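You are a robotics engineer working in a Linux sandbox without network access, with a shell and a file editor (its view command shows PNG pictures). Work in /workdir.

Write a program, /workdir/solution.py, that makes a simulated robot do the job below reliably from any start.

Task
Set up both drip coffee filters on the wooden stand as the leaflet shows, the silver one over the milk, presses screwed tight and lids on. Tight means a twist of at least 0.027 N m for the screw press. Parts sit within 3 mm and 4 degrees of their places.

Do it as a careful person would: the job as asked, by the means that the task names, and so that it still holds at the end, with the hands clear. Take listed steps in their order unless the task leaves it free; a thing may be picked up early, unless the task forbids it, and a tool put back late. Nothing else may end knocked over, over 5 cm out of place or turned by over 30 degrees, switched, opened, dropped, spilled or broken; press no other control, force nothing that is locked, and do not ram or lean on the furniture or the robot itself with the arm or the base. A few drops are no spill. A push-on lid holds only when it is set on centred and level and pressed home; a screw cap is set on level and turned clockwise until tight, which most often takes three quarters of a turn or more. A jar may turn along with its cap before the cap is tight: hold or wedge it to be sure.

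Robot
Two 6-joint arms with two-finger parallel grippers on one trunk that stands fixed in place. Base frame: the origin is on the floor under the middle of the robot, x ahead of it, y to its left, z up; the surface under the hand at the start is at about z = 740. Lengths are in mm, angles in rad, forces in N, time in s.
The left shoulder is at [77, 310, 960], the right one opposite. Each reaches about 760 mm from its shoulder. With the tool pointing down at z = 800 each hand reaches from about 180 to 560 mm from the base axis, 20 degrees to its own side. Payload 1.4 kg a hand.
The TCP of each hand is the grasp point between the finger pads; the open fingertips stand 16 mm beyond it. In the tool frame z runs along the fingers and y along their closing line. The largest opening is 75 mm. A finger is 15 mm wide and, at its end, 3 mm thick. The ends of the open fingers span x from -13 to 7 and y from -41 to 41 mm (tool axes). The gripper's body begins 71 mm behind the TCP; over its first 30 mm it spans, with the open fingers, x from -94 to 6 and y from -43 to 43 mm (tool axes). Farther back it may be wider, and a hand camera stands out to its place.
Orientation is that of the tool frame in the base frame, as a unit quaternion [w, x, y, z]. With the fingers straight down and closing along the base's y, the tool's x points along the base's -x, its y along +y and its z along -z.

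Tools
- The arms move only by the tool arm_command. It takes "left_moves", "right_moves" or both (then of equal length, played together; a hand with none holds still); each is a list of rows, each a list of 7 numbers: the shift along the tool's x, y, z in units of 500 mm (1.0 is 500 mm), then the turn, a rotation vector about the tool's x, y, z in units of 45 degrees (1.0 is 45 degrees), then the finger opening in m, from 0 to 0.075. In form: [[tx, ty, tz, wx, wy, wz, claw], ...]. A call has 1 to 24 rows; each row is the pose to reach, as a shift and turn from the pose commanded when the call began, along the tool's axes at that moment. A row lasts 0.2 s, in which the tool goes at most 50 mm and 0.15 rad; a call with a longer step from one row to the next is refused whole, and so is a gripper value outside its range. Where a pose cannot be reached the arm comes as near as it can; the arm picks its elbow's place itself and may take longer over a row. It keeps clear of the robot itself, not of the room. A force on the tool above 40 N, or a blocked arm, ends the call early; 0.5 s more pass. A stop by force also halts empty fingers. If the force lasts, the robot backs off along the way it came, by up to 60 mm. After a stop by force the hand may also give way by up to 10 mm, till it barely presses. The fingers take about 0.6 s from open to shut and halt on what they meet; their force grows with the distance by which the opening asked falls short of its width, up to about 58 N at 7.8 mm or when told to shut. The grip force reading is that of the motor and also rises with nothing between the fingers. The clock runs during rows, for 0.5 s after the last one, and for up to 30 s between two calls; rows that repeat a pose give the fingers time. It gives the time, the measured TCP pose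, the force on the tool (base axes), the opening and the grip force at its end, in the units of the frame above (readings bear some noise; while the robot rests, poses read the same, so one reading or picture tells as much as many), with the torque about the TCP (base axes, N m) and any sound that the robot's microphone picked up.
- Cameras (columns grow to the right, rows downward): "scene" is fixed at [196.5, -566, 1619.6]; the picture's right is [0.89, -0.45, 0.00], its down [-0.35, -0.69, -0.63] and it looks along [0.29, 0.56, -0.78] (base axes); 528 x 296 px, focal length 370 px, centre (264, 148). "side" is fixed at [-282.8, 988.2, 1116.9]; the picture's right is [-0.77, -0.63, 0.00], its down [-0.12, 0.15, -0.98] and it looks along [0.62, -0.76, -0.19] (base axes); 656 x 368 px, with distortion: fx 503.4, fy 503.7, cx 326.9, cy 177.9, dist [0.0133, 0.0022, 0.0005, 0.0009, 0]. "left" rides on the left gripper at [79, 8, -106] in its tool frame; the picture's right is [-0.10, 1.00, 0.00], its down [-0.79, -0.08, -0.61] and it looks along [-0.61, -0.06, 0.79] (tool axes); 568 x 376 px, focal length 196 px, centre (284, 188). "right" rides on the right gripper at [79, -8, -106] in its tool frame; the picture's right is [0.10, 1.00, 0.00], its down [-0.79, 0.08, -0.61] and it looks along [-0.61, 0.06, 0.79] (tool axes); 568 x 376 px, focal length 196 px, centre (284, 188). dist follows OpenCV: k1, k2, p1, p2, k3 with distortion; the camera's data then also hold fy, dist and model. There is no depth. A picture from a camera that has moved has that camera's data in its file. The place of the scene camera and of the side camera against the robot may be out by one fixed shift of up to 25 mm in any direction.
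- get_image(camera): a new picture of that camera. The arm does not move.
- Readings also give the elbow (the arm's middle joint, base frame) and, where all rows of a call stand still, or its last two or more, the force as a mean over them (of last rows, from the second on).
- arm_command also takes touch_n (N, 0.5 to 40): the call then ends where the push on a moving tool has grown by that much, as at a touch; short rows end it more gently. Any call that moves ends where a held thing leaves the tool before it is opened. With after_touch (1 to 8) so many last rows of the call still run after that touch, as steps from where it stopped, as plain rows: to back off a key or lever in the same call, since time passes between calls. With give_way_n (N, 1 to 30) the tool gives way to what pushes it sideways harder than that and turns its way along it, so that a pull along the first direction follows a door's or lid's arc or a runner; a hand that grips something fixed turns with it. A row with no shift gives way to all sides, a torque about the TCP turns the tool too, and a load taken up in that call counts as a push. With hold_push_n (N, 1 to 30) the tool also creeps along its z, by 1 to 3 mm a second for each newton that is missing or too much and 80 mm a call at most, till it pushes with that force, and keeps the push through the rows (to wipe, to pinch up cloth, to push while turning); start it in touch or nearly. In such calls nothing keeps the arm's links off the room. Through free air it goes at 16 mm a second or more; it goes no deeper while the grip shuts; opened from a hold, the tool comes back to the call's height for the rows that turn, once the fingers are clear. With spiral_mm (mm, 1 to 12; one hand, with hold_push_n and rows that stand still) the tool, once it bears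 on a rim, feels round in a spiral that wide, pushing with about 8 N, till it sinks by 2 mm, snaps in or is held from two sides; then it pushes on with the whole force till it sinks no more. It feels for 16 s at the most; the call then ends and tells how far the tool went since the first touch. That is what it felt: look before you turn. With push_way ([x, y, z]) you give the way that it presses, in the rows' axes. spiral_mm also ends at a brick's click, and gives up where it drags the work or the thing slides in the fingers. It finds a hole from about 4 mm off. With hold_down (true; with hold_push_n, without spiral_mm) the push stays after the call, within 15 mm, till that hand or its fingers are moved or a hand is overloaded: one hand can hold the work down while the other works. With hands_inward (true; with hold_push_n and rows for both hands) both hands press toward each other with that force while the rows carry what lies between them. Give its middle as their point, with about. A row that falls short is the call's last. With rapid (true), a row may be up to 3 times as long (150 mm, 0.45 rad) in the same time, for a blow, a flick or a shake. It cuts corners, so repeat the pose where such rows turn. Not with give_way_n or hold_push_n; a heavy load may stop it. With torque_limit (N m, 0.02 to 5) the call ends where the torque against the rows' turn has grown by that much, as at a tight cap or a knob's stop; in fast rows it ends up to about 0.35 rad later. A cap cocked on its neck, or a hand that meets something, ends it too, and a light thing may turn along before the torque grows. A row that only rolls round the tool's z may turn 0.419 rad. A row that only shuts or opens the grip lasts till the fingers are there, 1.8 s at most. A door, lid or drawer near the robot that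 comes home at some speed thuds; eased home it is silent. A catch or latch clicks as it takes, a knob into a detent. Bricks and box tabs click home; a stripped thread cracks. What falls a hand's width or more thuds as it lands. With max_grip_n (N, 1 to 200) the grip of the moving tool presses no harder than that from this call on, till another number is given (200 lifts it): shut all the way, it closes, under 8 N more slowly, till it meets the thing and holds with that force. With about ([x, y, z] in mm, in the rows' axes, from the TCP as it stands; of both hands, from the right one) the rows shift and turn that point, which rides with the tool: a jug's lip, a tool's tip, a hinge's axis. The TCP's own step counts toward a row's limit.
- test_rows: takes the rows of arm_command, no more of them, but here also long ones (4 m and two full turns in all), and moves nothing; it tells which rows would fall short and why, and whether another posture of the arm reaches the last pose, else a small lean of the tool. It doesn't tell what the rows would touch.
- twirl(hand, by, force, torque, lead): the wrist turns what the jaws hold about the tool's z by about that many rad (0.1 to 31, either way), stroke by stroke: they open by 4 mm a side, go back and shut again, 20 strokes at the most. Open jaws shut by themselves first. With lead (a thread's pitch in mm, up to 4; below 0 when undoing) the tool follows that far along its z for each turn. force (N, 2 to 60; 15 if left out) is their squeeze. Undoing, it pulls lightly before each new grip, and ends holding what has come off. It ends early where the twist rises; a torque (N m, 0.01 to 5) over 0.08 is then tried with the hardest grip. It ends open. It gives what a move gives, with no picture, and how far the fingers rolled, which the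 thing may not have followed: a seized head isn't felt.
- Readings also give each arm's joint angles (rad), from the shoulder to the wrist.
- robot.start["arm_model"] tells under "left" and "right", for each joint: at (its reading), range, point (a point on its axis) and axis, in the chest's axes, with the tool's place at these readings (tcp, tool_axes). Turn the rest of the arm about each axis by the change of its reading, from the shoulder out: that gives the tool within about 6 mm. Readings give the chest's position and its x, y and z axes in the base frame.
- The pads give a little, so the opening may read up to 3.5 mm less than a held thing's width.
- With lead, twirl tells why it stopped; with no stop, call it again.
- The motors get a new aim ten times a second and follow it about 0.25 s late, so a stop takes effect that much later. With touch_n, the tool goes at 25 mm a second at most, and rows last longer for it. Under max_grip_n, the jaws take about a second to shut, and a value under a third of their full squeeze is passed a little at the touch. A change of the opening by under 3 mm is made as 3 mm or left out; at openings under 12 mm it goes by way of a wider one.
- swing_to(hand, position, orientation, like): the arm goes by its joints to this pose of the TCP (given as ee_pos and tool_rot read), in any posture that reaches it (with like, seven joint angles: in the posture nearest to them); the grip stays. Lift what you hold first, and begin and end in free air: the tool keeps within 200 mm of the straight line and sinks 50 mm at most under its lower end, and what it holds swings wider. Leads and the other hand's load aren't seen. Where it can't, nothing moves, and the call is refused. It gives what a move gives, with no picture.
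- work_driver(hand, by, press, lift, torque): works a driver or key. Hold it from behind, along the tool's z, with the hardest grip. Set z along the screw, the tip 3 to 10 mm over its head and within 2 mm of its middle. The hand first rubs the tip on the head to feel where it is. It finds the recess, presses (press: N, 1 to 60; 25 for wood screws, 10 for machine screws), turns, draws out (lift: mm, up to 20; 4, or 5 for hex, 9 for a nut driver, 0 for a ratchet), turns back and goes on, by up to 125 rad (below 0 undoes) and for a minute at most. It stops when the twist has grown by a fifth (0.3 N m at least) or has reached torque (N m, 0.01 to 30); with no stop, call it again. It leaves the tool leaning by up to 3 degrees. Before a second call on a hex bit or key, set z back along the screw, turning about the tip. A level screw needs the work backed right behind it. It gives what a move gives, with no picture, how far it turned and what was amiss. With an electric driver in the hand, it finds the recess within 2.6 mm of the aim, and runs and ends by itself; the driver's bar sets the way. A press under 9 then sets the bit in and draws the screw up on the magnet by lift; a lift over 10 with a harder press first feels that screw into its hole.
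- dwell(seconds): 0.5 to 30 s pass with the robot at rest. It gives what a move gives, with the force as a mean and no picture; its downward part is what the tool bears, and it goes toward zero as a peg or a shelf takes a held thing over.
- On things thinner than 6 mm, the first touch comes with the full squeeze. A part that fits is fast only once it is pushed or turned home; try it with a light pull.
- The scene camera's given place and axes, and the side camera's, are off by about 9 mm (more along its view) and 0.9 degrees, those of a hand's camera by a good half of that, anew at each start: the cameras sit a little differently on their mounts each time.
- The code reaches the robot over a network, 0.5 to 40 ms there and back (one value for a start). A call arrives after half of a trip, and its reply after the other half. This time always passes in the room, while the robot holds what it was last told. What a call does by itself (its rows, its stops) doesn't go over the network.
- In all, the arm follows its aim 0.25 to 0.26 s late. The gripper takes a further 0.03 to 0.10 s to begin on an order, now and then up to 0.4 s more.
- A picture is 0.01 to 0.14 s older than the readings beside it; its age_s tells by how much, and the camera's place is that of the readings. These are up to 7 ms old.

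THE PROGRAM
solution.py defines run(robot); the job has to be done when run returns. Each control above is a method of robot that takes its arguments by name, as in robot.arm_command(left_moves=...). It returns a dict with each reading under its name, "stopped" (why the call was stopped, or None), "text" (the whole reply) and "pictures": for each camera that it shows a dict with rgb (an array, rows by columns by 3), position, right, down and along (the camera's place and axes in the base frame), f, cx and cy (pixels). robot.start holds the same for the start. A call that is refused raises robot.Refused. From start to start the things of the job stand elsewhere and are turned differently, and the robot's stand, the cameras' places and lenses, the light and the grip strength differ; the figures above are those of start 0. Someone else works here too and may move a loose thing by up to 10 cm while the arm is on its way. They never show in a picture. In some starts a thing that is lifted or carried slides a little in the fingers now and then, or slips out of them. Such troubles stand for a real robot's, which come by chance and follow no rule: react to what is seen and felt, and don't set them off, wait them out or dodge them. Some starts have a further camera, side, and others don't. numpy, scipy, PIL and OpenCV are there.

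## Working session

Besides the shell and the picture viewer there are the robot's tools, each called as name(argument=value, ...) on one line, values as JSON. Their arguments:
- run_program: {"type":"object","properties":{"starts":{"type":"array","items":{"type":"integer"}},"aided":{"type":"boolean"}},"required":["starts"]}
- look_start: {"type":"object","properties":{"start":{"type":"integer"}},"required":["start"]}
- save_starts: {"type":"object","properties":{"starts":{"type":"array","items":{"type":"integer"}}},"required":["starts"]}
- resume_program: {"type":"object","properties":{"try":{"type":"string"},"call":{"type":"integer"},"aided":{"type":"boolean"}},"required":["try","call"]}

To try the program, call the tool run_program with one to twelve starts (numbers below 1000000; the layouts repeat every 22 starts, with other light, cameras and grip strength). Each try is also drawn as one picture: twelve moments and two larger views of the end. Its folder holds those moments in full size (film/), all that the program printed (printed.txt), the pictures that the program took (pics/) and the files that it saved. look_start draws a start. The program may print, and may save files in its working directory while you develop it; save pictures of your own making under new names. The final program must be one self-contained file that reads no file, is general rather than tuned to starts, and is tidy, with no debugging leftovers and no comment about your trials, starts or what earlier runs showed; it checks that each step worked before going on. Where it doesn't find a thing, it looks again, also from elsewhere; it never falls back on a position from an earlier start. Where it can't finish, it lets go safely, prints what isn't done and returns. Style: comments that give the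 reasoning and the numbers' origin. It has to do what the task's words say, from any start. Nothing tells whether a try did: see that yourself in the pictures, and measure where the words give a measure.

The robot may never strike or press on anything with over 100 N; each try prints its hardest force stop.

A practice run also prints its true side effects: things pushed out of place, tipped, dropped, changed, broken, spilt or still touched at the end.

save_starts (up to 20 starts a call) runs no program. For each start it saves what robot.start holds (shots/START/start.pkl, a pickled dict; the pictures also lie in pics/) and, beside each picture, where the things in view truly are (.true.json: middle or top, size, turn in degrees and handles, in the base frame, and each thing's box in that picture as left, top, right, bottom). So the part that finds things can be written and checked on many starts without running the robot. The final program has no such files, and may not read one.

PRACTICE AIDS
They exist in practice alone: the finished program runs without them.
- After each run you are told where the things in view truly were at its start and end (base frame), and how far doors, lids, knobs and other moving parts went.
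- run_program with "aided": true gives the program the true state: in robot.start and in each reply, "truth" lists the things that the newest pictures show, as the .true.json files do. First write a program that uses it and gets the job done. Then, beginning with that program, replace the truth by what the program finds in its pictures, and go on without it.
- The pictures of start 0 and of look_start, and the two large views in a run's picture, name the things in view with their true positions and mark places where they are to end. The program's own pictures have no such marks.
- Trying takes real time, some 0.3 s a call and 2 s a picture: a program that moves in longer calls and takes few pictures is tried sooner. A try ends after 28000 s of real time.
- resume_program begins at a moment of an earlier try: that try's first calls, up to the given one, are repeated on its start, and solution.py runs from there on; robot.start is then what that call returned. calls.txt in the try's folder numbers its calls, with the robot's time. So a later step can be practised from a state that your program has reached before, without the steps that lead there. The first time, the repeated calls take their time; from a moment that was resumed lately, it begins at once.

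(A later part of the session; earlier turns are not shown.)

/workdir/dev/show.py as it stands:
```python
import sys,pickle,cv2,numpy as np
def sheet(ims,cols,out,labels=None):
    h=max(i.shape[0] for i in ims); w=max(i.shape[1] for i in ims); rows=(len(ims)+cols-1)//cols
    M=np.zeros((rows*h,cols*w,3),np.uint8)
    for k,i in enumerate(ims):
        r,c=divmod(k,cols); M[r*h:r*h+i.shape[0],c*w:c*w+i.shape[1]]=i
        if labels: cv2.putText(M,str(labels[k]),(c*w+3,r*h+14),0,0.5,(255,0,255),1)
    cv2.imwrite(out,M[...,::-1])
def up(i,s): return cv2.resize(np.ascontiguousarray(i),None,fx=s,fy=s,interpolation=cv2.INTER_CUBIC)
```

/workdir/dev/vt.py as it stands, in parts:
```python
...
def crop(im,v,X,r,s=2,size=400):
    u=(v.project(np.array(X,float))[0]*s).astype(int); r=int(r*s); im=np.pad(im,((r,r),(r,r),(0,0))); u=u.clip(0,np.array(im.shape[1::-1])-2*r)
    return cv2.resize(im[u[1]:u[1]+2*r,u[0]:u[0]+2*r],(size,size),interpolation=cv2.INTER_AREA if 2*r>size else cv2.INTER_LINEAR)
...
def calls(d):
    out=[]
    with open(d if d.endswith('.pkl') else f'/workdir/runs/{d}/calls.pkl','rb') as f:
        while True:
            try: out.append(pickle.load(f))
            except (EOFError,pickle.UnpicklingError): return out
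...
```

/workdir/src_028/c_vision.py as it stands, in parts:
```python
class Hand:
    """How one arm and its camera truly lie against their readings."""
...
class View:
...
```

```bash
cd /workdir; sed -n 300,580p src/g_job.py
```

```text
                    arm.nudge(part.position, way)
                    way = self.sight_seat(arm) + aim
            if norm(way[:2]) < 1.6:
                position, tool = goal = raised(arm.pose, way[2] + deep - 2.5)
                arm.move(goal, speed=4, free=False)
                felt = (arm.pose[0] - position + (arm.pose[1] - tool) @ arm.hold[0])[2] - 2.5
                way = self.sight_seat(arm)
                note("felt", round(felt, 1))
                if max(felt, -way[2] - deep) < min(shape.entry, 8) / 2 + 0.3:
                    if deep:
                        arm.move(over(-1), speed=5, free=False)
                    return
            arm.move(raised(arm.pose, shape.entry + 10 + way[2]), speed=6)
        raise Trouble(f"the {part.name} didn't go into its seat")

    def let_go(self, arm):
        arm.lift = 0.0
        arm.grip(arm.held.shape.opening)
        arm.held = None
        arm.move(backed(arm.pose, 15), backed(arm.pose, 70), speed=12)

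    def set_down(self, arm, spot):
        part = arm.held
        yaw = best_heading(arm, part.shape, arm.hold, spot, UP, self.obstacles(part), 20)[1]
        self.travel(arm, stance(arm.hold, spot + 25 * UP, UP, yaw))
        self.measure_hold(arm, arm.look())
        arm.move(stance(arm.hold, spot - 3 * UP, UP, yaw), speed=6, free=False)
        part.put(spot, np.eye(3), np.zeros(6))
        self.let_go(arm)

    def sits_right(self, arm, part):
        """Look at a part on its seat. Tells whether it is home; raises Lost if it isn't there at all."""
        view = arm.look()
        part.put(self.seat(part), np.eye(3), [2, 2, 3, 0.08, 0.08, 0])
        seen = self.sight_stack(arm, view, part.side, [part])
        way = self.seat(part) - part.position
        note("seated", arm, part, way, seen)
        # A press stands loose and askew till it is screwed, and then sinks.
        rise, lean = (7, 9) if part.shape is PRESS else (3, 3.5)
        if part.agreement > part.shape.sure + 0.17 and abs(way[2]) < rise and norm(way[:2]) < 3.5 and part.lean < lean:
            part.put([*part.position[:2], self.seat(part)[2]], np.eye(3), np.zeros(6))
            return True
        if part.agreement < 0.55:
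            settle_on([view], part, *poses_round(part.shape, self.seat(part) + UP * part.shape.entry / 2), [])
            note("askew", arm, part, self.seat(part) - part.position, [part])
        if part.agreement < 0.55:
            raise Lost(f"the {part.name} isn't on its seat")
        return False

    def inspect(self, part):
        """Look at a part's seat from up to three sides. Tells whether the part is there, be it home or askew."""
        seat, obstacles, looks = self.seat(part), self.obstacles(), []
        for arm, tilt, aside in itertools.product(self.arms, (15, 30, 45), (-30, 0, 30)):
            pose = backed(stance(planned_hold(part.shape, tilt), seat, UP, arm.bearing(seat) + aside), 75)
            cost = strain(arm, [pose], hand_balls(OPEN), obstacles) + abs(tilt - 25) / 10 + abs(aside) / 100
            looks.append((cost + arm.parked, arm, pose))
        there = part.seated = False
        for cost, arm, pose in sorted(looks, key=lambda look: look[0])[:3]:
            if np.isfinite(cost) and not part.seated:
                self.travel(arm, pose, OPEN)
                try:
                    part.seated, there = self.sits_right(arm, part), True
                    found = part.position, part.turn
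                except Lost:
                    part.put(seat, np.eye(3), np.zeros(6))
        if there:
            part.put(*found, np.zeros(6))
        return there

    def inspect_stacks(self):
        """Go down each stack to the first part that is there. Gives all parts on the stand, home or askew."""
        tops = []
        for side in (1, -1):
            parts = [part for part in self.parts[::-1] if part.side == side and part.may_be_seated and not part.tight]
            tops.append(next(filter(self.inspect, parts), None))
        return [part for part in self.parts if part.seated or part in tops]

    def set_in(self, part):
        """Bring a part to its seat, or if no hand can do that in one go, to a spot from which one can."""
        if not part.found:
            raise Lost(f"the {part.name} wasn't found")
        arm, tilt, yaw, spot = self.plan(part)
        part.may_be_seated = norm((part.position - self.seat(part))[:2]) < 30
        self.pick(arm, part, tilt, yaw)
        part.may_be_seated, part.tight = spot is None, False
        if spot is not None:
            return self.set_down(arm, spot)
        self.place(arm)
        self.let_go(arm)
        with contextlib.suppress(Lost):
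            part.seated = self.sits_right(arm, part)
        if not part.seated and not (self.inspect(part) and part.seated):
            raise Trouble(f"the {part.name} doesn't sit right")
        if part.shape is LID:
            self.sight_stack(arm, arm.look(), part.side)
            self.centre(part)

    def sight_press(self, arm, press):
        """Look at the press in its chamber. Tells whether it is to be made out, which in the hand's shade it may not be."""
        height = press.position[2]
        press.put([*press.below.position[:2], height], np.eye(3), [0, 0, 1.5, 0, 0, 0])
        view = arm.look()
        seen = self.sight_stack(arm, view, press.side)
        press.put([*press.below.position[:2], height], np.eye(3), [0.3, 0.3, 1.5, 0, 0, 0])
        fit([view], [press], (3, 2, 2), [press.below])
        note("press", arm, press, seen)
        if press.agreement < 0.52:
            press.put([*press.below.position[:2], height], np.eye(3), np.zeros(6))
        return press.agreement >= 0.52

    def stroke(self, arm, press, angle, push):
        """Bear down on the gripped knob and turn it. Tells whether the twist rose as at a tight thread."""
        start, firm = arm.pose, False
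        arm.follow([start] * 3, lift=-push, free=False)
        try:
            arm.follow([about(start, press.position, -angle * share) for share in eased(int(angle / 7) + 3)],
                       free=False, torque_limit=TWIST)
        except Stopped as stop:
            if "torque" not in str(stop):
                raise
            firm = True
        note("stroke", arm, press, firm)
        # After a stop the hand gives way upward by some mm and takes the chamber along, so set that down again.
        ease = about(start, press.position, swung(start, arm.pose)) if firm else arm.pose
        arm.follow([ease] * 2, lift=0.0, free=False)
        return firm

    def screw(self, press):
        obstacles = self.obstacles(press, press.position)
        options = [(*widest_stroke(arm, tilt, press.position, obstacles), tilt, arm)
                   for arm in self.arms for tilt in range(10, 51, 5)]
        angle, yaw, tilt, arm = max(options, key=lambda option: min(option[0], 150) / (1 + (option[2] / 42) ** 4))
        angle, yaw = min(angle, 150), yaw - angle / 2
        note("screw", angle, yaw, tilt, arm.name)
        if angle < 25:
            raise Trouble(f"there is no room to turn the {press.name}")

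        def grasp(aside=0.0):
            return stance(planned_hold(PRESS, tilt), press.position, UP, yaw + aside)

        self.travel(arm, backed(grasp(), 40), PRESS.opening)
        seen = self.sight_press(arm, press)
        arm.move(backed(grasp(), 15), speed=10)
        if not (self.sight_press(arm, press) or seen):
            raise Lost(f"the {press.name} isn't to be seen in its chamber")
        arm.move(grasp(), speed=6)
        stops, misses, turns_made, depths = 0, 0, 0.0, []
        for _ in range(int(MOST_TURNS * 360 / angle)):
            # A short swing back would end at an unsure height, so after a stop the stroke goes on from where it is.
            left = swung(grasp(), arm.pose) + angle / 2
            if not stops or left < max(30, 0.4 * angle):
                arm.follow([grasp(left - angle / 2 + (angle - left) * share) for share in eased(int((angle - left) / 7) + 3)])
                left = angle
            self.sight_press(arm, press)
            depths.append(self.seat(press)[2] - press.position[2])
            note("knob miss", (arm.pose[0] - grasp(left - angle / 2)[0]) @ rot(UP * np.radians(yaw + left - angle / 2)))
            arm.grip(0, max_grip_n=SQUEEZE)
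            if arm.grips(PRESS):
                stops = stops + 1 if self.stroke(arm, press, left, PUSH if turns_made < 8 else 1.4 * PUSH) else 0
                turns_made += 0 if stops else left / 360
            else:
                stops, misses = 0, misses + 1
            arm.grip(PRESS.opening)
            if misses > 2:
                raise Trouble(f"the {press.name} isn't between the pads")
            press.tight = stops >= 2 and (max(depths[-3:]) > SUNK or turns_made > 3)
            if press.tight:
                break
        arm.move(backed(arm.pose, 15), backed(arm.pose, 40), speed=10)
        arm.move(backed(grasp(), 40), speed=25)
        if not press.tight:
            raise Trouble(f"the {press.name} doesn't get tight")

    def centre(self, lid):
        """Turning and setting in drive each part to the edge of its play, up to 5 mm in all at the lid.

        Jaws that close on its knob right over the recess slide the stack back, along their closing line."""
        recess, obstacles = self.stand.recess(lid.side), self.obstacles(lid, lid.position)

        def way_home():
            return (recess - lid.position) * [1, 1, 0]

        for _ in range(4):
            note("centre", None, lid, -way_home())
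            if norm(way_home()) < 1.5:
                return
            options = []
            for arm, tilt, aside in itertools.product(self.arms, range(15, 51, 5), range(-80, 81, 10)):
                pose = stance(planned_hold(LID, tilt), lid.position + way_home(), UP, arm.bearing(recess) + aside)
                cost = strain(arm, [pose, backed(pose, 60)], hand_balls(LID.opening), obstacles) + abs(tilt - 25) / 15
                options.append((cost + 5 * norm(np.cross(way_home(), pose[1][:, 1])) + 2 * arm.parked, arm, pose))
            cost, arm, pose = min(options, key=lambda option: option[0])
            if not np.isfinite(cost):
                return
            self.travel(arm, backed(pose, 60), LID.opening)
            self.sight_stack(arm, arm.look(), lid.side)
            # From close by too little of the stand is in view, so there the way counts from the lid.
            across = pose[1][:, 1]
            slide = way_home() @ across
            note("centre", arm, lid, -way_home())
            arm.move(backed(pose, 15), pose, speed=10)
            for _ in range(4):
                self.sight_stack(arm, arm.look(), lid.side)
                pad = arm.pose[0] + arm.pose[1] @ PAD
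                miss = (lid.position - pad) @ across + slide
                note("jaws", round(slide, 1), round(miss, 1), across, (arm.pose[0] - pose[0])[2].round(1))
                if abs(miss) < 0.7:
                    break
                arm.nudge(pad, across * miss)
            arm.grip(0, max_grip_n=SQUEEZE)
            arm.grip(LID.opening)
            arm.move(backed(arm.pose, 15), backed(arm.pose, 60), speed=12)
            self.sight_stack(arm, arm.look(), lid.side)
        note("centre", None, lid, -way_home())

    def free_hand(self, arm):
        """Set down what the hand still holds, or open it, and draw it clear."""
        part = arm.held
        if part and arm.grips(part.shape):
            arm.move(raised(arm.pose, part.shape.entry + 10), speed=8, lift=part.shape.weight)
            spot = self.free_spot(part, [(arm, arm.hold)])
            if spot is None:
                raise Trouble(f"there is no room to set the {part.name} down")
            self.set_down(arm, spot)
            part.may_be_seated = False
            return
        arm.held, arm.lift = None, 0.0
        if arm.opening == 0:
            arm.grip(min(arm.read("grip_width") + 10, OPEN))
        if clearances([arm.pose], hand_balls(arm.opening), self.obstacles())[0] < 25:
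            arm.move(backed(arm.pose, 15), backed(arm.pose, 50), speed=12)

    def to_do(self):
        """The parts that aren't done, in the leaflet's order. Of each pair the far one goes first, while it is free."""
        undone = [part for part in self.parts if not part.seated or part.shape is PRESS and not part.tight]
        far = 1 if self.stand is None or self.stand.turn[0, 0] > 0 else -1
        return sorted(undone, key=lambda part: (LEVELS.index(part.shape), part.side != far))

    def work(self):
        """Take the next step till none is left. After a setback, free the hands and look at everything anew."""
        sure, setbacks = False, 0
        for _ in range(MOST_STEPS):
            try:
                if not sure:
                    for arm in self.arms:
                        self.free_hand(arm)
                    self.survey()
                    sure = True
                if not self.to_do():
                    self.inspect_stacks()
                    if self.to_do():
                        raise Trouble("a stack isn't as it was left")
                    return
                part = self.to_do()[0]
                (self.screw if part.seated else self.set_in)(part)
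            except (Trouble, self.robot.Refused) as trouble:
                print(f"Setback: {trouble}.")
                note("SETBACK", trouble)
                sure, setbacks = False, setbacks + 1
                if setbacks > MOST_SETBACKS:
                    return

    def retire(self):
        for arm in self.arms:
            for _ in range(3):
                try:
                    self.free_hand(arm)
                    self.park(but=next(other for other in self.arms if other is not arm))
                    break
                except (Trouble, self.robot.Refused) as trouble:
                    print(f"While clearing the hands: {trouble}.")


def run(robot):
    job = Job(robot)
    job.work()
    job.retire()
    for part in job.to_do():
        print(f"Not done: the {part.name} isn't {'tight' if part.seated else 'in its place'}.")
    if not job.to_do():
        print("Both filters are set up.")
```

```bash
cd /workdir; cat dev/hook.py dev/e2.py dev/e3.py dev/build.sh dev/ed.py dev/lg.sh dev/snap.py dev/replay.py; ls runs | tail -12; ls runs/028_start59; df -h /workdir | tail -1
```

```text
# ---- dev hook
import pickle, time, traceback
np.set_printoptions(precision=1, suppress=True, linewidth=200, legacy='1.25')
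class Recorder:
    def __init__(s, robot):
        s._r = robot; s.start = robot.start; s.Refused = robot.Refused; s.f = open('calls.pkl', 'wb'); s.n = 0; s.truth = {}; s.t = 0; s.all = []
        pickle.dump(('start', {}, robot.start), s.f); s.note(robot.start)
    def note(s, r):
        s.t = r.get('time_s', s.t); s.seen = [t for t in r.get('truth', []) if 'size' in t]
        s.truth.update({(t['name'], 'press' in t['name'] and t['centre'][1] > 0): t for t in s.seen}); s.all = list(s.truth.values())
    def __getattr__(s, name):
        def call(**kw):
            r = getattr(s._r, name)(**kw); s.n += 1
            pickle.dump((name, kw, {k: (v[:1500] if k == 'text' else v) for k, v in r.items()}), s.f); s.f.flush(); s.note(r)
            return r
        return call

LOGF = open('log.txt', 'w'); G = {}; DATA = []
KEY = {'glass': ('glass of', 'tumbler'), 'saucer': ('silver filter saucer', 'red filter saucer'), 'chamber': ('silver filter chamber', 'red filter chamber'), 'press': ('screw press',) * 2, 'lid': ('silver filter lid', 'red filter lid')}
def true_of(part, seen=None):
    seen = G['r'].seen if seen is None else seen
    if isinstance(part, Stand): c = [t for t in seen if 'stand' in t['name']]
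    else: c = [t for t in seen if KEY[part.shape.name][part.side < 0] in t['name']]
    t = min(c, key=lambda t: norm(np.array(t['centre']) - part.position), default=None)
    return None if t is None or norm(np.array(t['centre']) - part.position) > 150 else t
def middle(part): return part.position + part.axis * part.shape.height / 2
def to_true(p): return G['turn'] @ (p - G['mine']) + G['true'] if 'turn' in G else p
def err(part):
    t = true_of(part)
    return '?' if t is None else '%s t%d/%d' % (to_true(middle(part)) - t['centre'], part.lean, t['tilt'])
def note(kind, *a):
    r = G['r']; o = a
    if kind == 'surveyed':
        J = G['job'] = a[0]; t = true_of(J.stand, r.all)
        if t:
            d = (t['yaw'] - np.degrees(np.arctan2(J.stand.turn[1, 0], J.stand.turn[0, 0])) + 90) % 180 - 90
            G.update(turn=rot(UP * np.radians(d)), mine=J.stand.position, true=np.array([*t['centre'][:2], TABLE])); r.seen = r.all
        o = [err(p) for p in J.parts] + [np.degrees(h.error.value[3:6]) for h in J.arms] + [h.mount_shift for h in J.arms] + [(b.position, b.half) for b in J.clutter[:1]]
    if kind == 'sight': o = 'a%.2f' % a[1].agreement, err(a[1]), 'trim', a[0].trim * 1e3
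    if kind == 'hold':
        foot, ax = a[0].hold; o = 'a%.2f' % a[1].agreement, 'pad(ahead,side,h)', (PAD - foot) @ stance(a[0].hold, np.zeros(3), UP, 0)[1].T, 'tilt %.1f %.1f' % (np.degrees(np.arctan2(-ax[0], -ax[2])), np.degrees(ax[1])), err(a[1])
    if kind in ('seat', 'seated', 'askew'):
        arm, part, way, seen = a; J = G['job']; t = true_of(part); u = true_of(part.below or J.stand); Y = rot(UP * np.arctan2(arm.pose[1][0, 1] * -1, arm.pose[1][1, 1]))
        mine = part.position - (part.below.position if part.below else J.stand.recess(part.side)); tw = None
        if t and u:
            c = np.array(u['centre'], float)
            if part.below is None:
                d = rot(UP * np.radians(u['yaw']))[:, 0] * 60; c = min(c + d, c - d, key=lambda p: norm(p[:2] - t['centre'][:2]))
            tw = (np.array(t['centre']) - c) * [1, 1, 0] @ Y + UP * (t['foot_top_z'][0] - J.seat(part)[2])
        o = 'rel', mine * [1, 1, 0] @ Y - UP * way[2], 'true', tw, 't%.1f/%s' % (part.lean, t and t['tilt']), 'a', ' '.join('%.2f' % s.agreement for s in seen), 'trim', arm.trim * 1e3, 'F', arm.read('contact_force')
        DATA.append(dict(kind=kind, n=r.n, shape=part.shape.name, side=part.side, arm=arm.name, mine=mine @ Y, way=way @ Y, true=tw, tilt=np.degrees(np.arccos(-arm.pose[1][2, 2]))))
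    if kind in ('press', 'stroke'):
        arm, press = a[:2]; J = G['job']; t = true_of(press); u = true_of(press.below); o = []
        if kind == 'press':
            o = ['a%.2f/%.2f' % (press.agreement, press.below.agreement), 'sunk %.1f' % (J.seat(press)[2] - press.position[2])]
            if t and u: o += ['true %.0f' % (u['centre'][2] + 11.5 - t['centre'][2]), 'rel', (t['yaw'] - u['yaw']) % 360, 'ch', u['yaw'], u['centre'], u['tilt']]
        else: o = [a[2], 'Tz', arm.read('wrist_torque')[2], 'F', arm.read('contact_force'), 'w', arm.read('grip_width')]
    if kind == 'centre':
        arm, press, off = a; J = G['job']; t = true_of(press); u = true_of(J.stand, r.all); tw = None; ch = true_of(press.below)
        if t:
            c = np.array(u['centre'], float); d = rot(UP * np.radians(u['yaw']))[:, 0] * 60; tw = (t['centre'] - min(c + d, c - d, key=lambda p: norm(p[:2] - t['centre'][:2])))[:2], t['centre'][2], t['tilt'], ch and (np.subtract(ch['centre'], t['centre'])[:2], ch['tilt'])
        o = off[:2], 'true', tw
    print('%d %.0fs %s' % (r.n, r.t, kind), *o, file=LOGF, flush=True)
def begin(robot):
    G['r'] = robot = Recorder(robot); return robot
def finish():
    pickle.dump(DATA, open('data.pkl', 'wb'))
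SNAP = open('snaps.pkl', 'wb')
def dump_state(J):
    th = lambda t: dict(position=t.position, turn=t.turn, **{k: getattr(t, k) for k in ('seated', 'tight', 'may_be_seated', 'half', 'top') if hasattr(t, k)})
    return dict(stand=th(J.stand), parts=[th(p) for p in J.parts], clutter=[th(c) for c in J.clutter], gauge={k: G[k] for k in ('turn', 'mine', 'true') if k in G},
                arms=[dict(value=a.error.value.copy(), held=a.held and J.parts.index(a.held), **{k: copy.deepcopy(getattr(a, k)) for k in ('mount_shift', 'play', 'trim', 'hold', 'grasp', 'droop', 'opening')}) for a in J.arms])
def snapped(name):
    old = getattr(Job, name)
    def new(J, arm, *a, **k):
        if name != 'sight' or not a[1]:
            _dump((name, G['r'].n + 1, J.arms.index(arm), J.parts.index(a[0]) if a else None, dump_state(J)), SNAP); SNAP.flush()
        return old(J, arm, *a, **k)
    setattr(Job, name, new)
_dump = pickle.dump
for _n in ('sight', 'sight_seat', 'sits_right', 'sight_press'): snapped(_n)
_run=run
def run(robot):
    robot=begin(robot); t0=time.process_time()
    try: _run(robot)
    except Exception as e:
        note('FAIL',traceback.format_exc()); print(repr(e))
    note('END cpu',round(time.process_time()-t0)); finish()
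# resume experiment: replay N recorded calls, then run experiment
class Jump(BaseException): pass
def _calls(d):
    out=[]
    with open(f'/workdir/runs/{d}/calls.pkl','rb') as f:
        while True:
            try: out.append(pickle.load(f))
            except EOFError: return out
class Replayer:
    def __init__(s,real,d,n): s.real=real; s.C=_calls(d)[:n+1]; s.start=s.C[0][2]; s.i=0; s.Refused=real.Refused; s.live=False
    def __getattr__(s,name):
        def call(**kw):
            if s.live: return getattr(s.real,name)(**kw)
            if s.i+1>=len(s.C): s.live=True; s.C=None; raise Jump()
            s.i+=1; assert s.C[s.i][0]==name; return s.C[s.i][2]
        return call
_run=run
def run(robot):
    try: _run(Replayer(robot,'020_start13',501))
    except Jump: pass
    J=G['job']; arm=J.arms[1]; press=J.parts[7]; home=arm.pose
    def tz():
        T=arm.read('wrist_torque'); F=arm.read('contact_force'); r=(arm.pose[0]-press.position)/1000
        return [T[2]+r[0]*F[1]-r[1]*F[0],*F]
    old=Arm.send
    for push in (10,14,10):
        o=[]
        for limit in (.02,.025,.03,.04,.05):
            if push: arm.grip(0,max_grip_n=30)
            pose=arm.pose; arm.follow([pose]*4,lift=-push,free=False)
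            Arm.send=lambda s,c,t=None,**k: old(s,c,t,torque_limit=limit,**k)
            try: arm.follow([about(pose,press.position,-100*s) for s in eased(18)],free=False); o.append('%.3f:no'%limit)
            except Trouble as e: o.append('%.3f:%s'%(limit,str(e).split('row ')[1][:2])); arm.lift=0.; last=str(e)
            Arm.send=old
            arm.follow([arm.pose]*3,lift=0.,free=False); arm.grip(23)
            a=np.degrees(rotvec(arm.pose[1]@home[1].T)[2])
            arm.follow([about(home,press.position,a*(1-s)) for s in eased(16)])
        print(push,*o)

#!/bin/bash
# usage: build.sh [hook files...]
cd /workdir; cat src/[a-y]_*.py "$@" > solution.py; python -m py_compile solution.py && wc -l solution.py
def sub(f,a,b):
    f='/workdir/src/'+f; s=open(f).read(); assert s.count(a)==1,(f,a,s.count(a)); open(f,'w').write(s.replace(a,b))
def between(f,a,b,new):
    """replace from the start of a up to (not including) b; b=None: to the end"""
    f='/workdir/src/'+f; s=open(f).read(); assert s.count(a)==1,(f,a,s.count(a)); i=s.index(a); j=len(s) if b is None else s.index(b,i+1); open(f,'w').write(s[:i]+new+s[j:])
#!/bin/bash
# lg.sh run_start from [to]  : compact log
awk -v a=${2:-0} -v b=${3:-9999} '$1+0>=a && $1+0<=b' /workdir/runs/$1/log.txt | grep -v " route [01] \| width \| pool " | sed -e 's/ trim \[[^]]*\]//' -e 's/pad(ahead,side,h) //' -e 's/\[ */[/g; s/ *\]/]/g; s/  */ /g' -e "s/filter's //g" | cut -c1-${W:-130}
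"""cases(run, kinds) -> (name, n, J, arm, part, truth lookup); the job is in the state just before that look"""
import sys,pickle,numpy as np
sys.path.insert(0,'/workdir/dev')
import replay,vt
m=replay.load(hooks=('hook.py',)); m._dump=lambda *a:None; m.note=lambda *a:None
np.set_printoptions(precision=1,suppress=True,linewidth=190)
def cases(d,kinds,shapes=None,ns=None):
    C=vt.calls(d)
    class R:
        start=C[0][2]
        def get_image(s,camera): return C[s.n][2]
    r=R(); m.G['r']=r; J=m.Job(r)
    for name,n,ai,pi,S in vt.calls(f'/workdir/runs/{d}/snaps.pkl'):
        if name not in kinds or n>=len(C) or ns and n not in ns: continue
        J.stand=m.Stand([0,0],0); J.clutter=[m.Box([0,0],0,c['half'],c['top']) for c in S['clutter']]
        for t,s in zip([J.stand]+J.parts+J.clutter,[S['stand']]+S['parts']+S['clutter']):
            t.put(s['position'],s['turn'],np.zeros(6)); t.__dict__.update({k:s[k] for k in ('seated','tight','may_be_seated') if k in s})
        for a,s in zip(J.arms,S['arms']):
            a.error.value[:]=s['value']; a.__dict__.update({k:v for k,v in s.items() if k!='value'}); a.grasp=s.get('grasp',s['hold']); a.held=None if s['held'] is None else J.parts[s['held']]
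            a.reading=next(C[i][2] for i in range(n,-1,-1) if C[i][0]!='get_image')
        m.G.update(S['gauge']); r.n=n; r.seen=[t for t in C[n][2].get('truth',[]) if 'size' in t]
        arm=J.arms[ai]; part=arm.held if pi is None else J.parts[pi]
        if shapes is None or part.shape.name in shapes: yield name,n,J,arm,part
def rel(J,arm,part):
    """(mine, true) offsets from the seat in the hand's heading"""
    t=m.true_of(part); u=m.true_of(part.below or J.stand); Y=m.rot(m.UP*np.arctan2(-arm.pose[1][0,1],arm.pose[1][1,1]))
    mine=(part.position-(part.below.position if part.below else J.stand.recess(part.side)))*[1,1,0]@Y+m.UP*(part.position[2]-J.seat(part)[2])
    if not(t and u): return mine,None
    c=np.array(u['centre'],float)
    if part.below is None:
        d=m.rot(m.UP*np.radians(u['yaw']))[:,0]*60; c=min(c+d,c-d,key=lambda p:m.norm(p[:2]-t['centre'][:2]))
    return mine,(np.array(t['centre'])-c)*[1,1,0]@Y+m.UP*(t['centre'][2]-part.shape.height/2-J.seat(part)[2])
"""Replay a recorded run through the current code: replay(dir, hookfile, watch)"""
import sys,os,pickle,glob,tempfile
sys.path.insert(0,'/workdir/dev')
import vt
class End(BaseException): pass
class Fake:
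    class Refused(Exception): pass
    def __init__(s,C): s.C=C; s.start=C[0][2]; s.i=0
    def __getattr__(s,name):
        def call(**kw):
            if s.i+1>=len(s.C): raise End(f'ended at {s.i+1}')
            if s.C[s.i+1][0]!=name: raise End(f'diverged at {s.i+1} {name}')
            s.i+=1; return s.C[s.i][2]
        return call
def load(hooks=('hook.py','e2.py')):
    os.chdir(tempfile.mkdtemp()); ns={'__name__':'sol'}
    import types; m=types.ModuleType('sol'); sys.modules['sol']=m; ns=m.__dict__
    exec(''.join(open(f).read() for f in sorted(glob.glob('/workdir/src/[a-y]_*.py'))+['/workdir/dev/'+h for h in hooks]),ns)
    ns['pickle']=types.SimpleNamespace(dump=lambda *a:None)
    return m
def replay(d,watch=None,hooks=('hook.py','e2.py'),patch=None):
    m=load(hooks); R=Fake(vt.calls(d)); old=m.note
    if patch: patch(m)
    def note(*a):
        old(*a)
        if watch: watch(m,R.i,*a)
    m.note=note
    try: m.run(R)
    except End as e: print(e)
    return m,open('log.txt').read()
def shots(d,W,kinds=None,r=75,size=500,hooks=('hook.py','e2.py')):
    """overlay pictures at the given call numbers (also where the program failed)"""
    from vt import crop,overlay
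    ims={}; last={}
    def patch(m):
        old=m.Arm.look
        def look(s): last['v']=old(s); last['n']=s.robot.n; last['arm']=s; return last['v']
        m.Arm.look=look
    def watch(m,i,kind,*a):
        if i in W and last.get('n')==i and 'job' in m.G:
            J=m.G['job']; v=last['v']; T=[t for t in J.things() if m.norm(t.position-v.position)<170]
            ims[i]=crop(overlay(v,T,4),v,v.position+v.tool@[0,0,30],r,4,size)
            if i==max(W) and kind not in('hold','width'): raise End('done')
    m,log=replay(d,watch,hooks,patch); return [ims[k] for k in sorted(ims)],log
027_start48
027_start49
028_start50
028_start51
028_start52
028_start53
028_start54
028_start55
028_start56
028_start57
028_start58
028_start59
calls.pkl
calls.txt
data.pkl
film
film.png
log.txt
pics
printed.txt
snaps.pkl
solution.py
/dev/vda        252G   14G   68G  17% /
```

```bash
cd /workdir; cat dev/vt.py dev/t37.py dev/t36.py dev/ends.py dev/t31.py
```

```text
import sys,pickle,time,glob; sys.path.insert(0,'/workdir/dev')
exec(''.join(open(f).read() for f in sorted(glob.glob('/workdir/src/[a-y]_*.py'))))
from show import *; from truth import truth
np.set_printoptions(precision=1,suppress=True,linewidth=190)
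def start(s): return pickle.load(open(f'/workdir/shots/{s}/start.pkl','rb'))
SH={'glass of':GLASS,'tumbler':GLASS,'saucer':SAUCER,'chamber':CHAMBER,'screw press':PRESS,'filter lid':LID}
def true_things(T):
    out=[]
    for t in T:
        if 'stand' in t['name']: out.insert(0,Stand(t['centre'][:2],np.radians(t['yaw'])))
        for k,sh in SH.items():
            if k in t['name'] and t['tilt']<2: out.append(Part(t['name'],sh,[*t['centre'][:2],t['foot_top_z'][0]]))
    return out
def overlay(v,things,s=2,col=(0,255,0),others=None,mask=False):
    im=up(v.image.clip(0,255).astype(np.uint8),s)
    if mask: im[up(v.free,s)==0,2]=160
    for t in things:
        P,T=t.edges(v.eye,3.5*norm(v.eye-t.position)/v.focal); px,n,_=v.normals(P,T); k=v.shows(px)
        for o in (others or things): k&=~o.hides(v.eye,P)
        for u in px[k]: cv2.circle(im,tuple(((u*s-.5)*16).astype(int).tolist()),9,col,-1,cv2.LINE_AA,4)
    return im
def crop(im,v,X,r,s=2,size=400):
    u=(v.project(np.array(X,float))[0]*s).astype(int); r=int(r*s); im=np.pad(im,((r,r),(r,r),(0,0))); u=u.clip(0,np.array(im.shape[1::-1])-2*r)
    return cv2.resize(im[u[1]:u[1]+2*r,u[0]:u[0]+2*r],(size,size),interpolation=cv2.INTER_AREA if 2*r>size else cv2.INTER_LINEAR)
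def resid(V,things,acc,maxd=400,reach=2):
    for v in V:
        for t in things:
            if norm(v.eye-t.position)>maxd: continue
            loc,tg,n,w=match(v,t,things,reach)
            if not len(loc): continue
            P=t.position+loc@t.turn.T; miss,wr=v.misfit(P,tg,n); g=wr[:,:3]@t.turn; e=(v.eye-t.position)@t.turn
            for l,m,gg,ww in zip(loc,miss,g,w):
                if t.name=='stand':
                    c=np.array([np.sign(l[0])*60,0]); r=norm(l[:2]-c)
                    if abs(r-RECESS_RADIUS)<.1: o=unit(l[:2]-c); key=('stand','recess',0)
                    else: ax=int(abs(abs(l[1])-STAND_HALF[1])<.01); o=np.eye(2)[ax]*np.sign(l[ax]); key=('stand','xy'[ax],round(l[2]))
                    key+=('near' if o@(e[:2]-l[:2])>0 else 'far',)
                else:
                    r=round(float(norm(l[:2])),1); o=unit(l[:2]); z=round(float(l[2]),1); sh=t.shape
                    nm=t.name.replace('filter ','')[:12]
                    if any(abs(r-a)<.06 and abs(z-b)<.06 for a,b,_ in sh.rims): key=(nm,r,z,'near' if o@unit(e[:2])>0.5 else 'far' if o@unit(e[:2])<-0.5 else 'side')
                    else: key=(nm,r,'wall','')
                acc.setdefault(key,[]).append((m,gg[:2]@o,gg[2],ww))
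def report(acc):
    last=None
    for k in sorted(acc,key=str):
        a=np.array(acc[k]); w=a[:,3]/(1+(a[:,0]/0.7)**2); g=np.hypot(a[:,1],a[:,2]); sg=np.sign(a[:,1]+1e-9)
        d=-a[:,0]*sg/g
        print(('\n%-13s'%k[0] if k[0]!=last else '')+' |%s %s %s: %+.1f~%.1f w%.1f'%(*k[1:],np.median(d),1.48*np.median(abs(d-np.median(d))),a[:,3].mean()),end=''); last=k[0]
    print()
def calls(d):
    out=[]
    with open(d if d.endswith('.pkl') else f'/workdir/runs/{d}/calls.pkl','rb') as f:
        while True:
            try: out.append(pickle.load(f))
            except (EOFError,pickle.UnpicklingError): return out
def pics(C,cam): return [r['pictures'][cam] for n,k,r in C if n=='get_image' and k['camera']==cam]
def survey_views(d):
    C=calls(d); st=C[0][2]; H=[Hand(st,h) for h in ('left','right')]
    V=[[View(h,p,75) for p in [st['pictures'][h.name]]+pics(C,h.name)] for h in H]
    T={}
    for n,k,r in C:
        for t in r.get('truth',[]):
            if 'size' in t: T[t['name'],t['centre'][1]>0]=t
    return H,V,list(T.values())
NOTES=[]
def note(*a): NOTES.append(a)
"""lid vs recess from sits_right looks"""
from snap import *
import glob,os
E=[]
for d in sorted(sum([glob.glob(f'/workdir/runs/{p}*') for p in sys.argv[1:]],[])):
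    d=os.path.basename(d); C=vt.calls(d); st=[t for c in C for t in c[2].get('truth',[]) if 'stand' in t['name']][-1]
    for name,n,J,arm,part in cases(d,['sits_right'],['lid']):
        try: ok=J.sits_right(arm,part)
        except m.Trouble: continue
        t=m.true_of(part)
        if not ok or not t: continue
        c=np.array(st['centre'][:2]); u=m.rot(m.UP*np.radians(st['yaw']))[:2,0]*60; true=t['centre'][:2]-min(c+u,c-u,key=lambda p:m.norm(p-t['centre'][:2]))
        Y=m.rot(m.UP*np.arctan2(-arm.pose[1][0,1],arm.pose[1][1,1]))[:2,:2]
        E.append([*((part.position-J.stand.recess(part.side))[:2]-true)@Y,*true@Y,J.stand.agreement,np.degrees(np.arccos(-arm.pose[1][2,2]))])
E=np.array(E); np.set_printoptions(precision=2); print(len(E),E.mean(0),E.std(0)); print(E[m.norm(E[:,:2])>2]); print(np.polyfit(E[:,2],E[:,0],1),np.polyfit(E[:,3],E[:,1],1))
"""overlay of sight_press etc: run n1,n2.."""
from snap import *
import cv2
from vt import crop,overlay
ims=[]
for spec in sys.argv[1:]:
  d,ns=spec.split(':')
  for name,n,J,arm,part in cases(d,['sight_seat','sight_press','sits_right'],ns=list(map(int,ns.split(',')))):
    V=[]; old=m.Arm.look; m.Arm.look=lambda s:(V.append(old(s)),V[-1])[1]
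    try: getattr(J,name)(arm,*([] if name=='sight_seat' else [part]))
    except m.Trouble as e: print(e)
    m.Arm.look=old; v=V[0]; T=[t for t in J.things() if m.norm(t.position-v.position)<170]
    ims.append(crop(overlay(v,T,6),v,part.position+[0,0,10],55,6,520))
while len(ims)%2: ims.append(ims[0]*0)
cv2.imwrite('/workdir/pics/a.png',np.vstack([np.hstack(ims[i:i+2]) for i in range(0,len(ims),2)])[...,::-1])
"""final true offsets of the stacks from the recess axes"""
import numpy as np,glob,os,sys
sys.path.insert(0,'/workdir/dev'); import vt
np.set_printoptions(precision=1,suppress=True,linewidth=200)
K=[('glass of','silver filter saucer','silver filter chamber','screw press','silver filter lid'),('tumbler','red filter saucer','red filter chamber','screw press','red filter lid')]
for d in sorted(sum([glob.glob(f'/workdir/runs/{p}*') for p in sys.argv[1:]],[])):
    C=vt.calls(os.path.basename(d)); T={}
    for n,kw,r in C:
        for t in r.get('truth',[]):
            if 'size' in t: T.setdefault(t['name'],[]).append(t)
    st=[v[-1] for k,v in T.items() if 'stand' in k][0]; c=np.array(st['centre'][:2]); u=np.array([np.cos(np.radians(st['yaw'])),np.sin(np.radians(st['yaw']))]); u*=np.sign(u[1])
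    for side,keys in zip((1,-1),K):
        R=c+60*side*u; o=[]
        for k in keys:
            L=[t for n,v in T.items() if k in n for t in v if np.linalg.norm(t['centre'][:2]-R)<25]
            o.append(np.array(L[-1]['centre'][:2])-R if L else np.array([np.nan]*2))
        print(d[-11:],side,*o,'max %.1f'%max(np.linalg.norm(x) for x in o))
"""all 'held thing left' stops: where the hand was"""
import sys,numpy as np,glob,os; sys.path.insert(0,'/workdir/dev'); import vt
np.set_printoptions(precision=0,suppress=True,linewidth=200)
for d in sorted(sum([glob.glob(f'/workdir/runs/{p}*') for p in sys.argv[1:]],[])):
    C=vt.calls(os.path.basename(d))
    for i,(n,kw,r) in enumerate(C):
        if r.get('stopped') and 'held thing' in r['stopped']:
            h='left' if 'left_moves' in kw else 'right'; p=next(C[j][2] for j in range(i-1,0,-1) if C[j][0]=='arm_command')
            print(d[-11:],i,h,'rows',len(kw[h+'_moves']),r['stopped'][:18],'from',np.array(p[h+'_ee_pos']),p[h+'_grip_width'],p[h+'_gripper_force'],'to',np.array(r[h+'_ee_pos']),r[h+'_grip_width'],'t',p['time_s'],r['time_s'],{k:v for k,v in r.items() if 'sound' in k or 'hear' in k})
```

```bash
cd /workdir; python dev/t31.py 025 026 027 028; for r in 028_start59 027_start48 026_start43; do echo == $r; grep -n SETBACK runs/$r/log.txt | head -4; ls runs/$r/film; cat runs/$r/printed.txt | tail -8; done
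```

```text
025_start22 622 right rows 1 stopped in row 1 ( from [424. -17. 903.] 23.4 0.1 to [423. -18. 904.] 0.0 t 1079.7 1081.2 {}
026_start36 756 right rows 24 stopped in row 17  from [ 460. -366.  808.] 12.4 19.8 to [ 493. -232.  968.] 0.0 t 1208.7 1212.6 {'heard': 'thud'}
026_start37 857 left rows 1 stopped in row 1 ( from [446.  62. 894.] 23.2 0.0 to [451.  61. 897.] 0.0 t 1357.9 1359.6 {}
026_start43 55 left rows 20 stopped in row 6 ( from [581. 179. 848.] 54.9 20.8 to [588. 177. 936.] 15.9 t 85.3 88.1 {}
027_start42 174 left rows 24 stopped in row 5 ( from [544. 492. 806.] 51.0 18.6 to [545. 492. 885.] 35.4 t 238.5 240.1 {}
027_start44 255 right rows 6 stopped in row 5 ( from [ 654. -214.  843.] 53.6 17.2 to [ 661. -214.  877.] 22.1 t 391.4 394.1 {}
027_start47 82 right rows 24 stopped in row 4 ( from [ 713. -178.  842.] 54.6 16.1 to [ 720. -176.  916.] 26.9 t 122.4 124.6 {}
027_start48 101 right rows 23 stopped in row 7 ( from [362.  78. 831.] 55.4 16.8 to [375.  76. 932.] 25.8 t 157.0 160.2 {}
028_start59 195 right rows 24 stopped in row 14  from [ 706. -339.  796.] 51.4 20.6 to [ 616. -258.  906.] 14.9 t 301.2 305.9 {'heard': 'thud'}
== 028_start59
11:47 87s SETBACK the red filter's glass isn't where it was
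111:195 306s SETBACK the right arm was stopped: stopped in row 14 (right hand): the held thing left the tool; the commanded pose is now the measured one
126:336 516s SETBACK the red filter's chamber wasn't found
140:474 729s SETBACK the red filter's chamber wasn't found
00_0s.png
01_39s.png
02_113s.png
03_182s.png
04_293s.png
05_415s.png
06_641s.png
07_879s.png
08_1090s.png
09_1277s.png
10_1578s.png
11_1800s.png
Setback: the red filter's chamber wasn't found.
Setback: the red filter's chamber wasn't found.
Not done: the red filter's chamber isn't in its place.
Not done: the silver filter's chamber isn't in its place.
Not done: the red filter's press isn't in its place.
Not done: the silver filter's press isn't in its place.
Not done: the red filter's lid isn't in its place.
Not done: the silver filter's lid isn't in its place.
== 027_start48
54:101 160s SETBACK the right arm was stopped: stopped in row 7 (right hand): the held thing left the tool; the commanded pose is now the measured one
78:246 387s SETBACK the red filter's glass wasn't found
101:388 618s SETBACK the red filter's glass wasn't found
124:530 848s SETBACK the red filter's glass wasn't found
00_0s.png
01_53s.png
02_109s.png
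03_177s.png
04_293s.png
05_454s.png
06_651s.png
07_904s.png
08_1116s.png
09_1399s.png
10_1648s.png
11_1998s.png
Not done: the silver filter's saucer isn't in its place.
Not done: the red filter's saucer isn't in its place.
Not done: the silver filter's chamber isn't in its place.
Not done: the red filter's chamber isn't in its place.
Not done: the silver filter's press isn't in its place.
Not done: the red filter's press isn't in its place.
Not done: the silver filter's lid isn't in its place.
Not done: the red filter's lid isn't in its place.
== 026_start43
18:55 88s SETBACK the left arm was stopped: stopped in row 6 (left hand): the held thing left the tool; the commanded pose is now the measured one
40:193 303s SETBACK the silver filter's press wasn't found
61:328 518s SETBACK the silver filter's press wasn't found
82:463 731s SETBACK the silver filter's press wasn't found
00_0s.png
01_50s.png
02_115s.png
03_164s.png
04_264s.png
05_426s.png
06_653s.png
07_856s.png
08_1055s.png
09_1235s.png
10_1525s.png
11_1792s.png
Not done: the silver filter's saucer isn't in its place.
Not done: the red filter's saucer isn't in its place.
Not done: the silver filter's chamber isn't in its place.
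Not done: the red filter's chamber isn't in its place.
Not done: the silver filter's press isn't in its place.
Not done: the red filter's press isn't in its place.
Not done: the silver filter's lid isn't in its place.
Not done: the red filter's lid isn't in its place.
```

View /workdir/runs/028_start59/film.png

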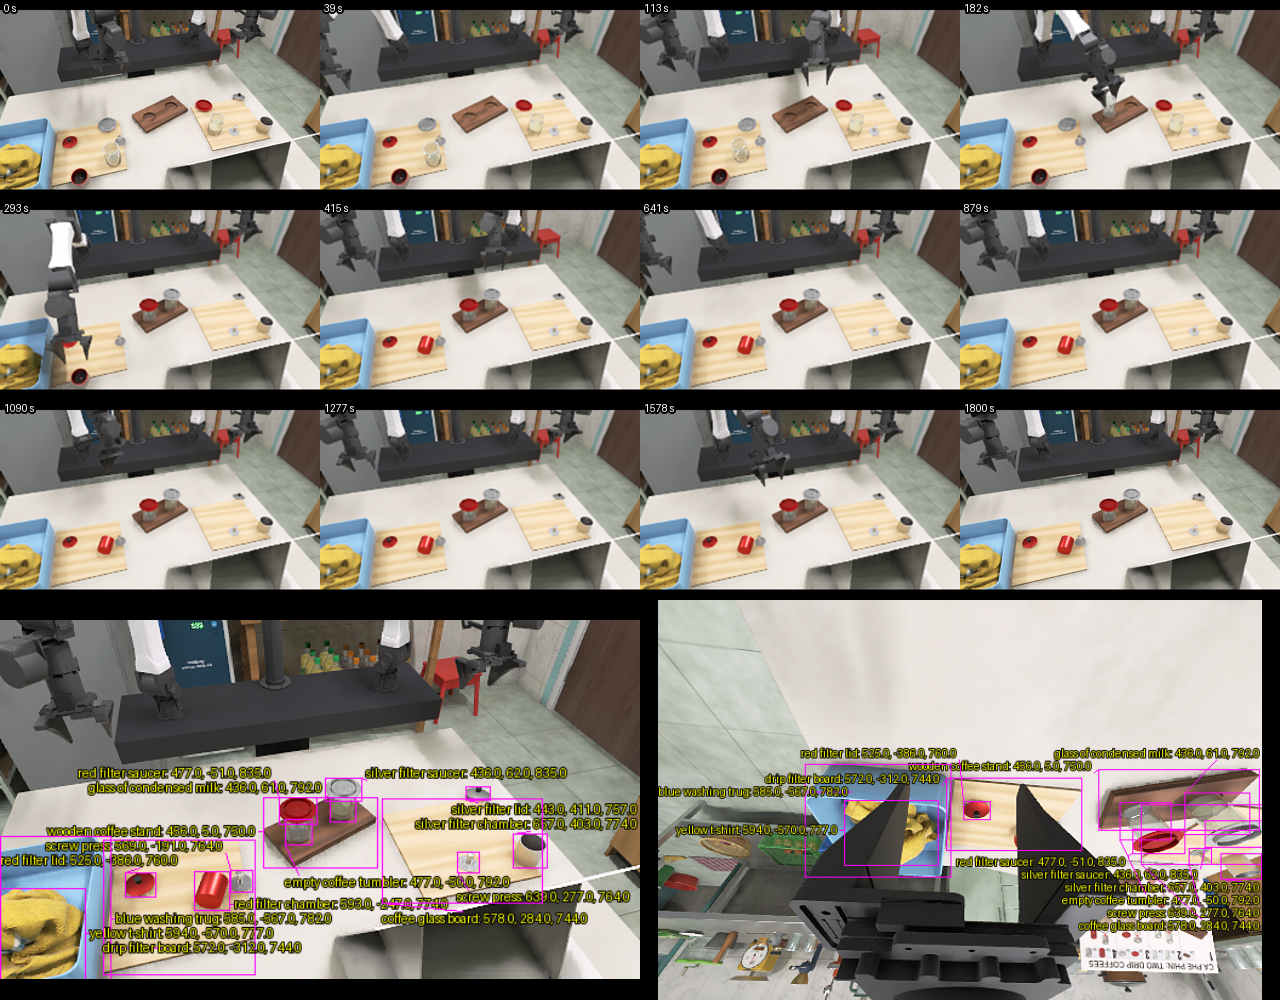

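```bash
cd /workdir; cat > dev/t40.py <<'E'
"""crops of lying parts in the survey after the drop"""
import sys; sys.path.insert(0,'/workdir/dev')
from vt import *
rows=[]
for d,n0,key,hand in (('028_start59',196,'red filter chamber','right'),('027_start48',102,'tumbler','right'),('026_start43',56,'glass of','left')):
    C=calls(d); H=Hand(C[0][2],hand); ims=[]
    T=[t for c in C[n0:] for t in c[2].get('truth',[]) if key in t['name'] and 'size' in t]; print(T[0]); print(T[-1])
    for n,kw,r in C[n0:n0+60]:
        if n=='get_image' and kw['camera']==hand and len(ims)<10:
            v=View(H,r['pictures'][hand],75); v.image=r['pictures'][hand]['rgb']; ims.append(crop(up(v.image,4),v,T[0]['centre'],48,4,250))
    rows+=[np.hstack(ims[:5]),np.hstack(ims[5:])]
print(H.chain.low,H.chain.high,H.chain.zero)
cv2.imwrite('/workdir/pics/a.png',np.vstack(rows)[...,::-1])
E
python dev/t40.py
```

```text
{'name': 'red filter chamber', 'centre': [593.0, -247.0, 774.0], 'size': [52.0, 52.0, 52.0], 'yaw': 69.0, 'tilt': 89, 'foot_top_z': [737.0, 812.0]}
{'name': 'red filter chamber', 'centre': [593.0, -247.0, 774.0], 'size': [52.0, 52.0, 52.0], 'yaw': 69.0, 'tilt': 89, 'foot_top_z': [737.0, 812.0]}
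{'name': 'empty coffee tumbler', 'centre': [414.0, -9.0, 768.0], 'size': [56.0, 56.0, 82.0], 'yaw': -140.0, 'tilt': 90, 'foot_top_z': [730.0, 806.0]}
{'name': 'empty coffee tumbler', 'centre': [414.0, -9.0, 768.0], 'size': [56.0, 56.0, 82.0], 'yaw': -140.0, 'tilt': 90, 'foot_top_z': [730.0, 806.0]}
{'name': 'glass of condensed milk', 'centre': [565.0, 257.0, 776.0], 'size': [56.0, 56.0, 82.0], 'yaw': -166.0, 'tilt': 90, 'foot_top_z': [737.0, 815.0]}
{'name': 'glass of condensed milk', 'centre': [565.0, 257.0, 776.0], 'size': [56.0, 56.0, 82.0], 'yaw': -166.0, 'tilt': 90, 'foot_top_z': [737.0, 815.0]}
[-2.6 -1.5  0.  -1.5  0.  -2.1] [3.  2.1 3.1 1.5 3.1 2.1] [ 0.   0.1  1.6  1.4  1.6 -0.5]
```

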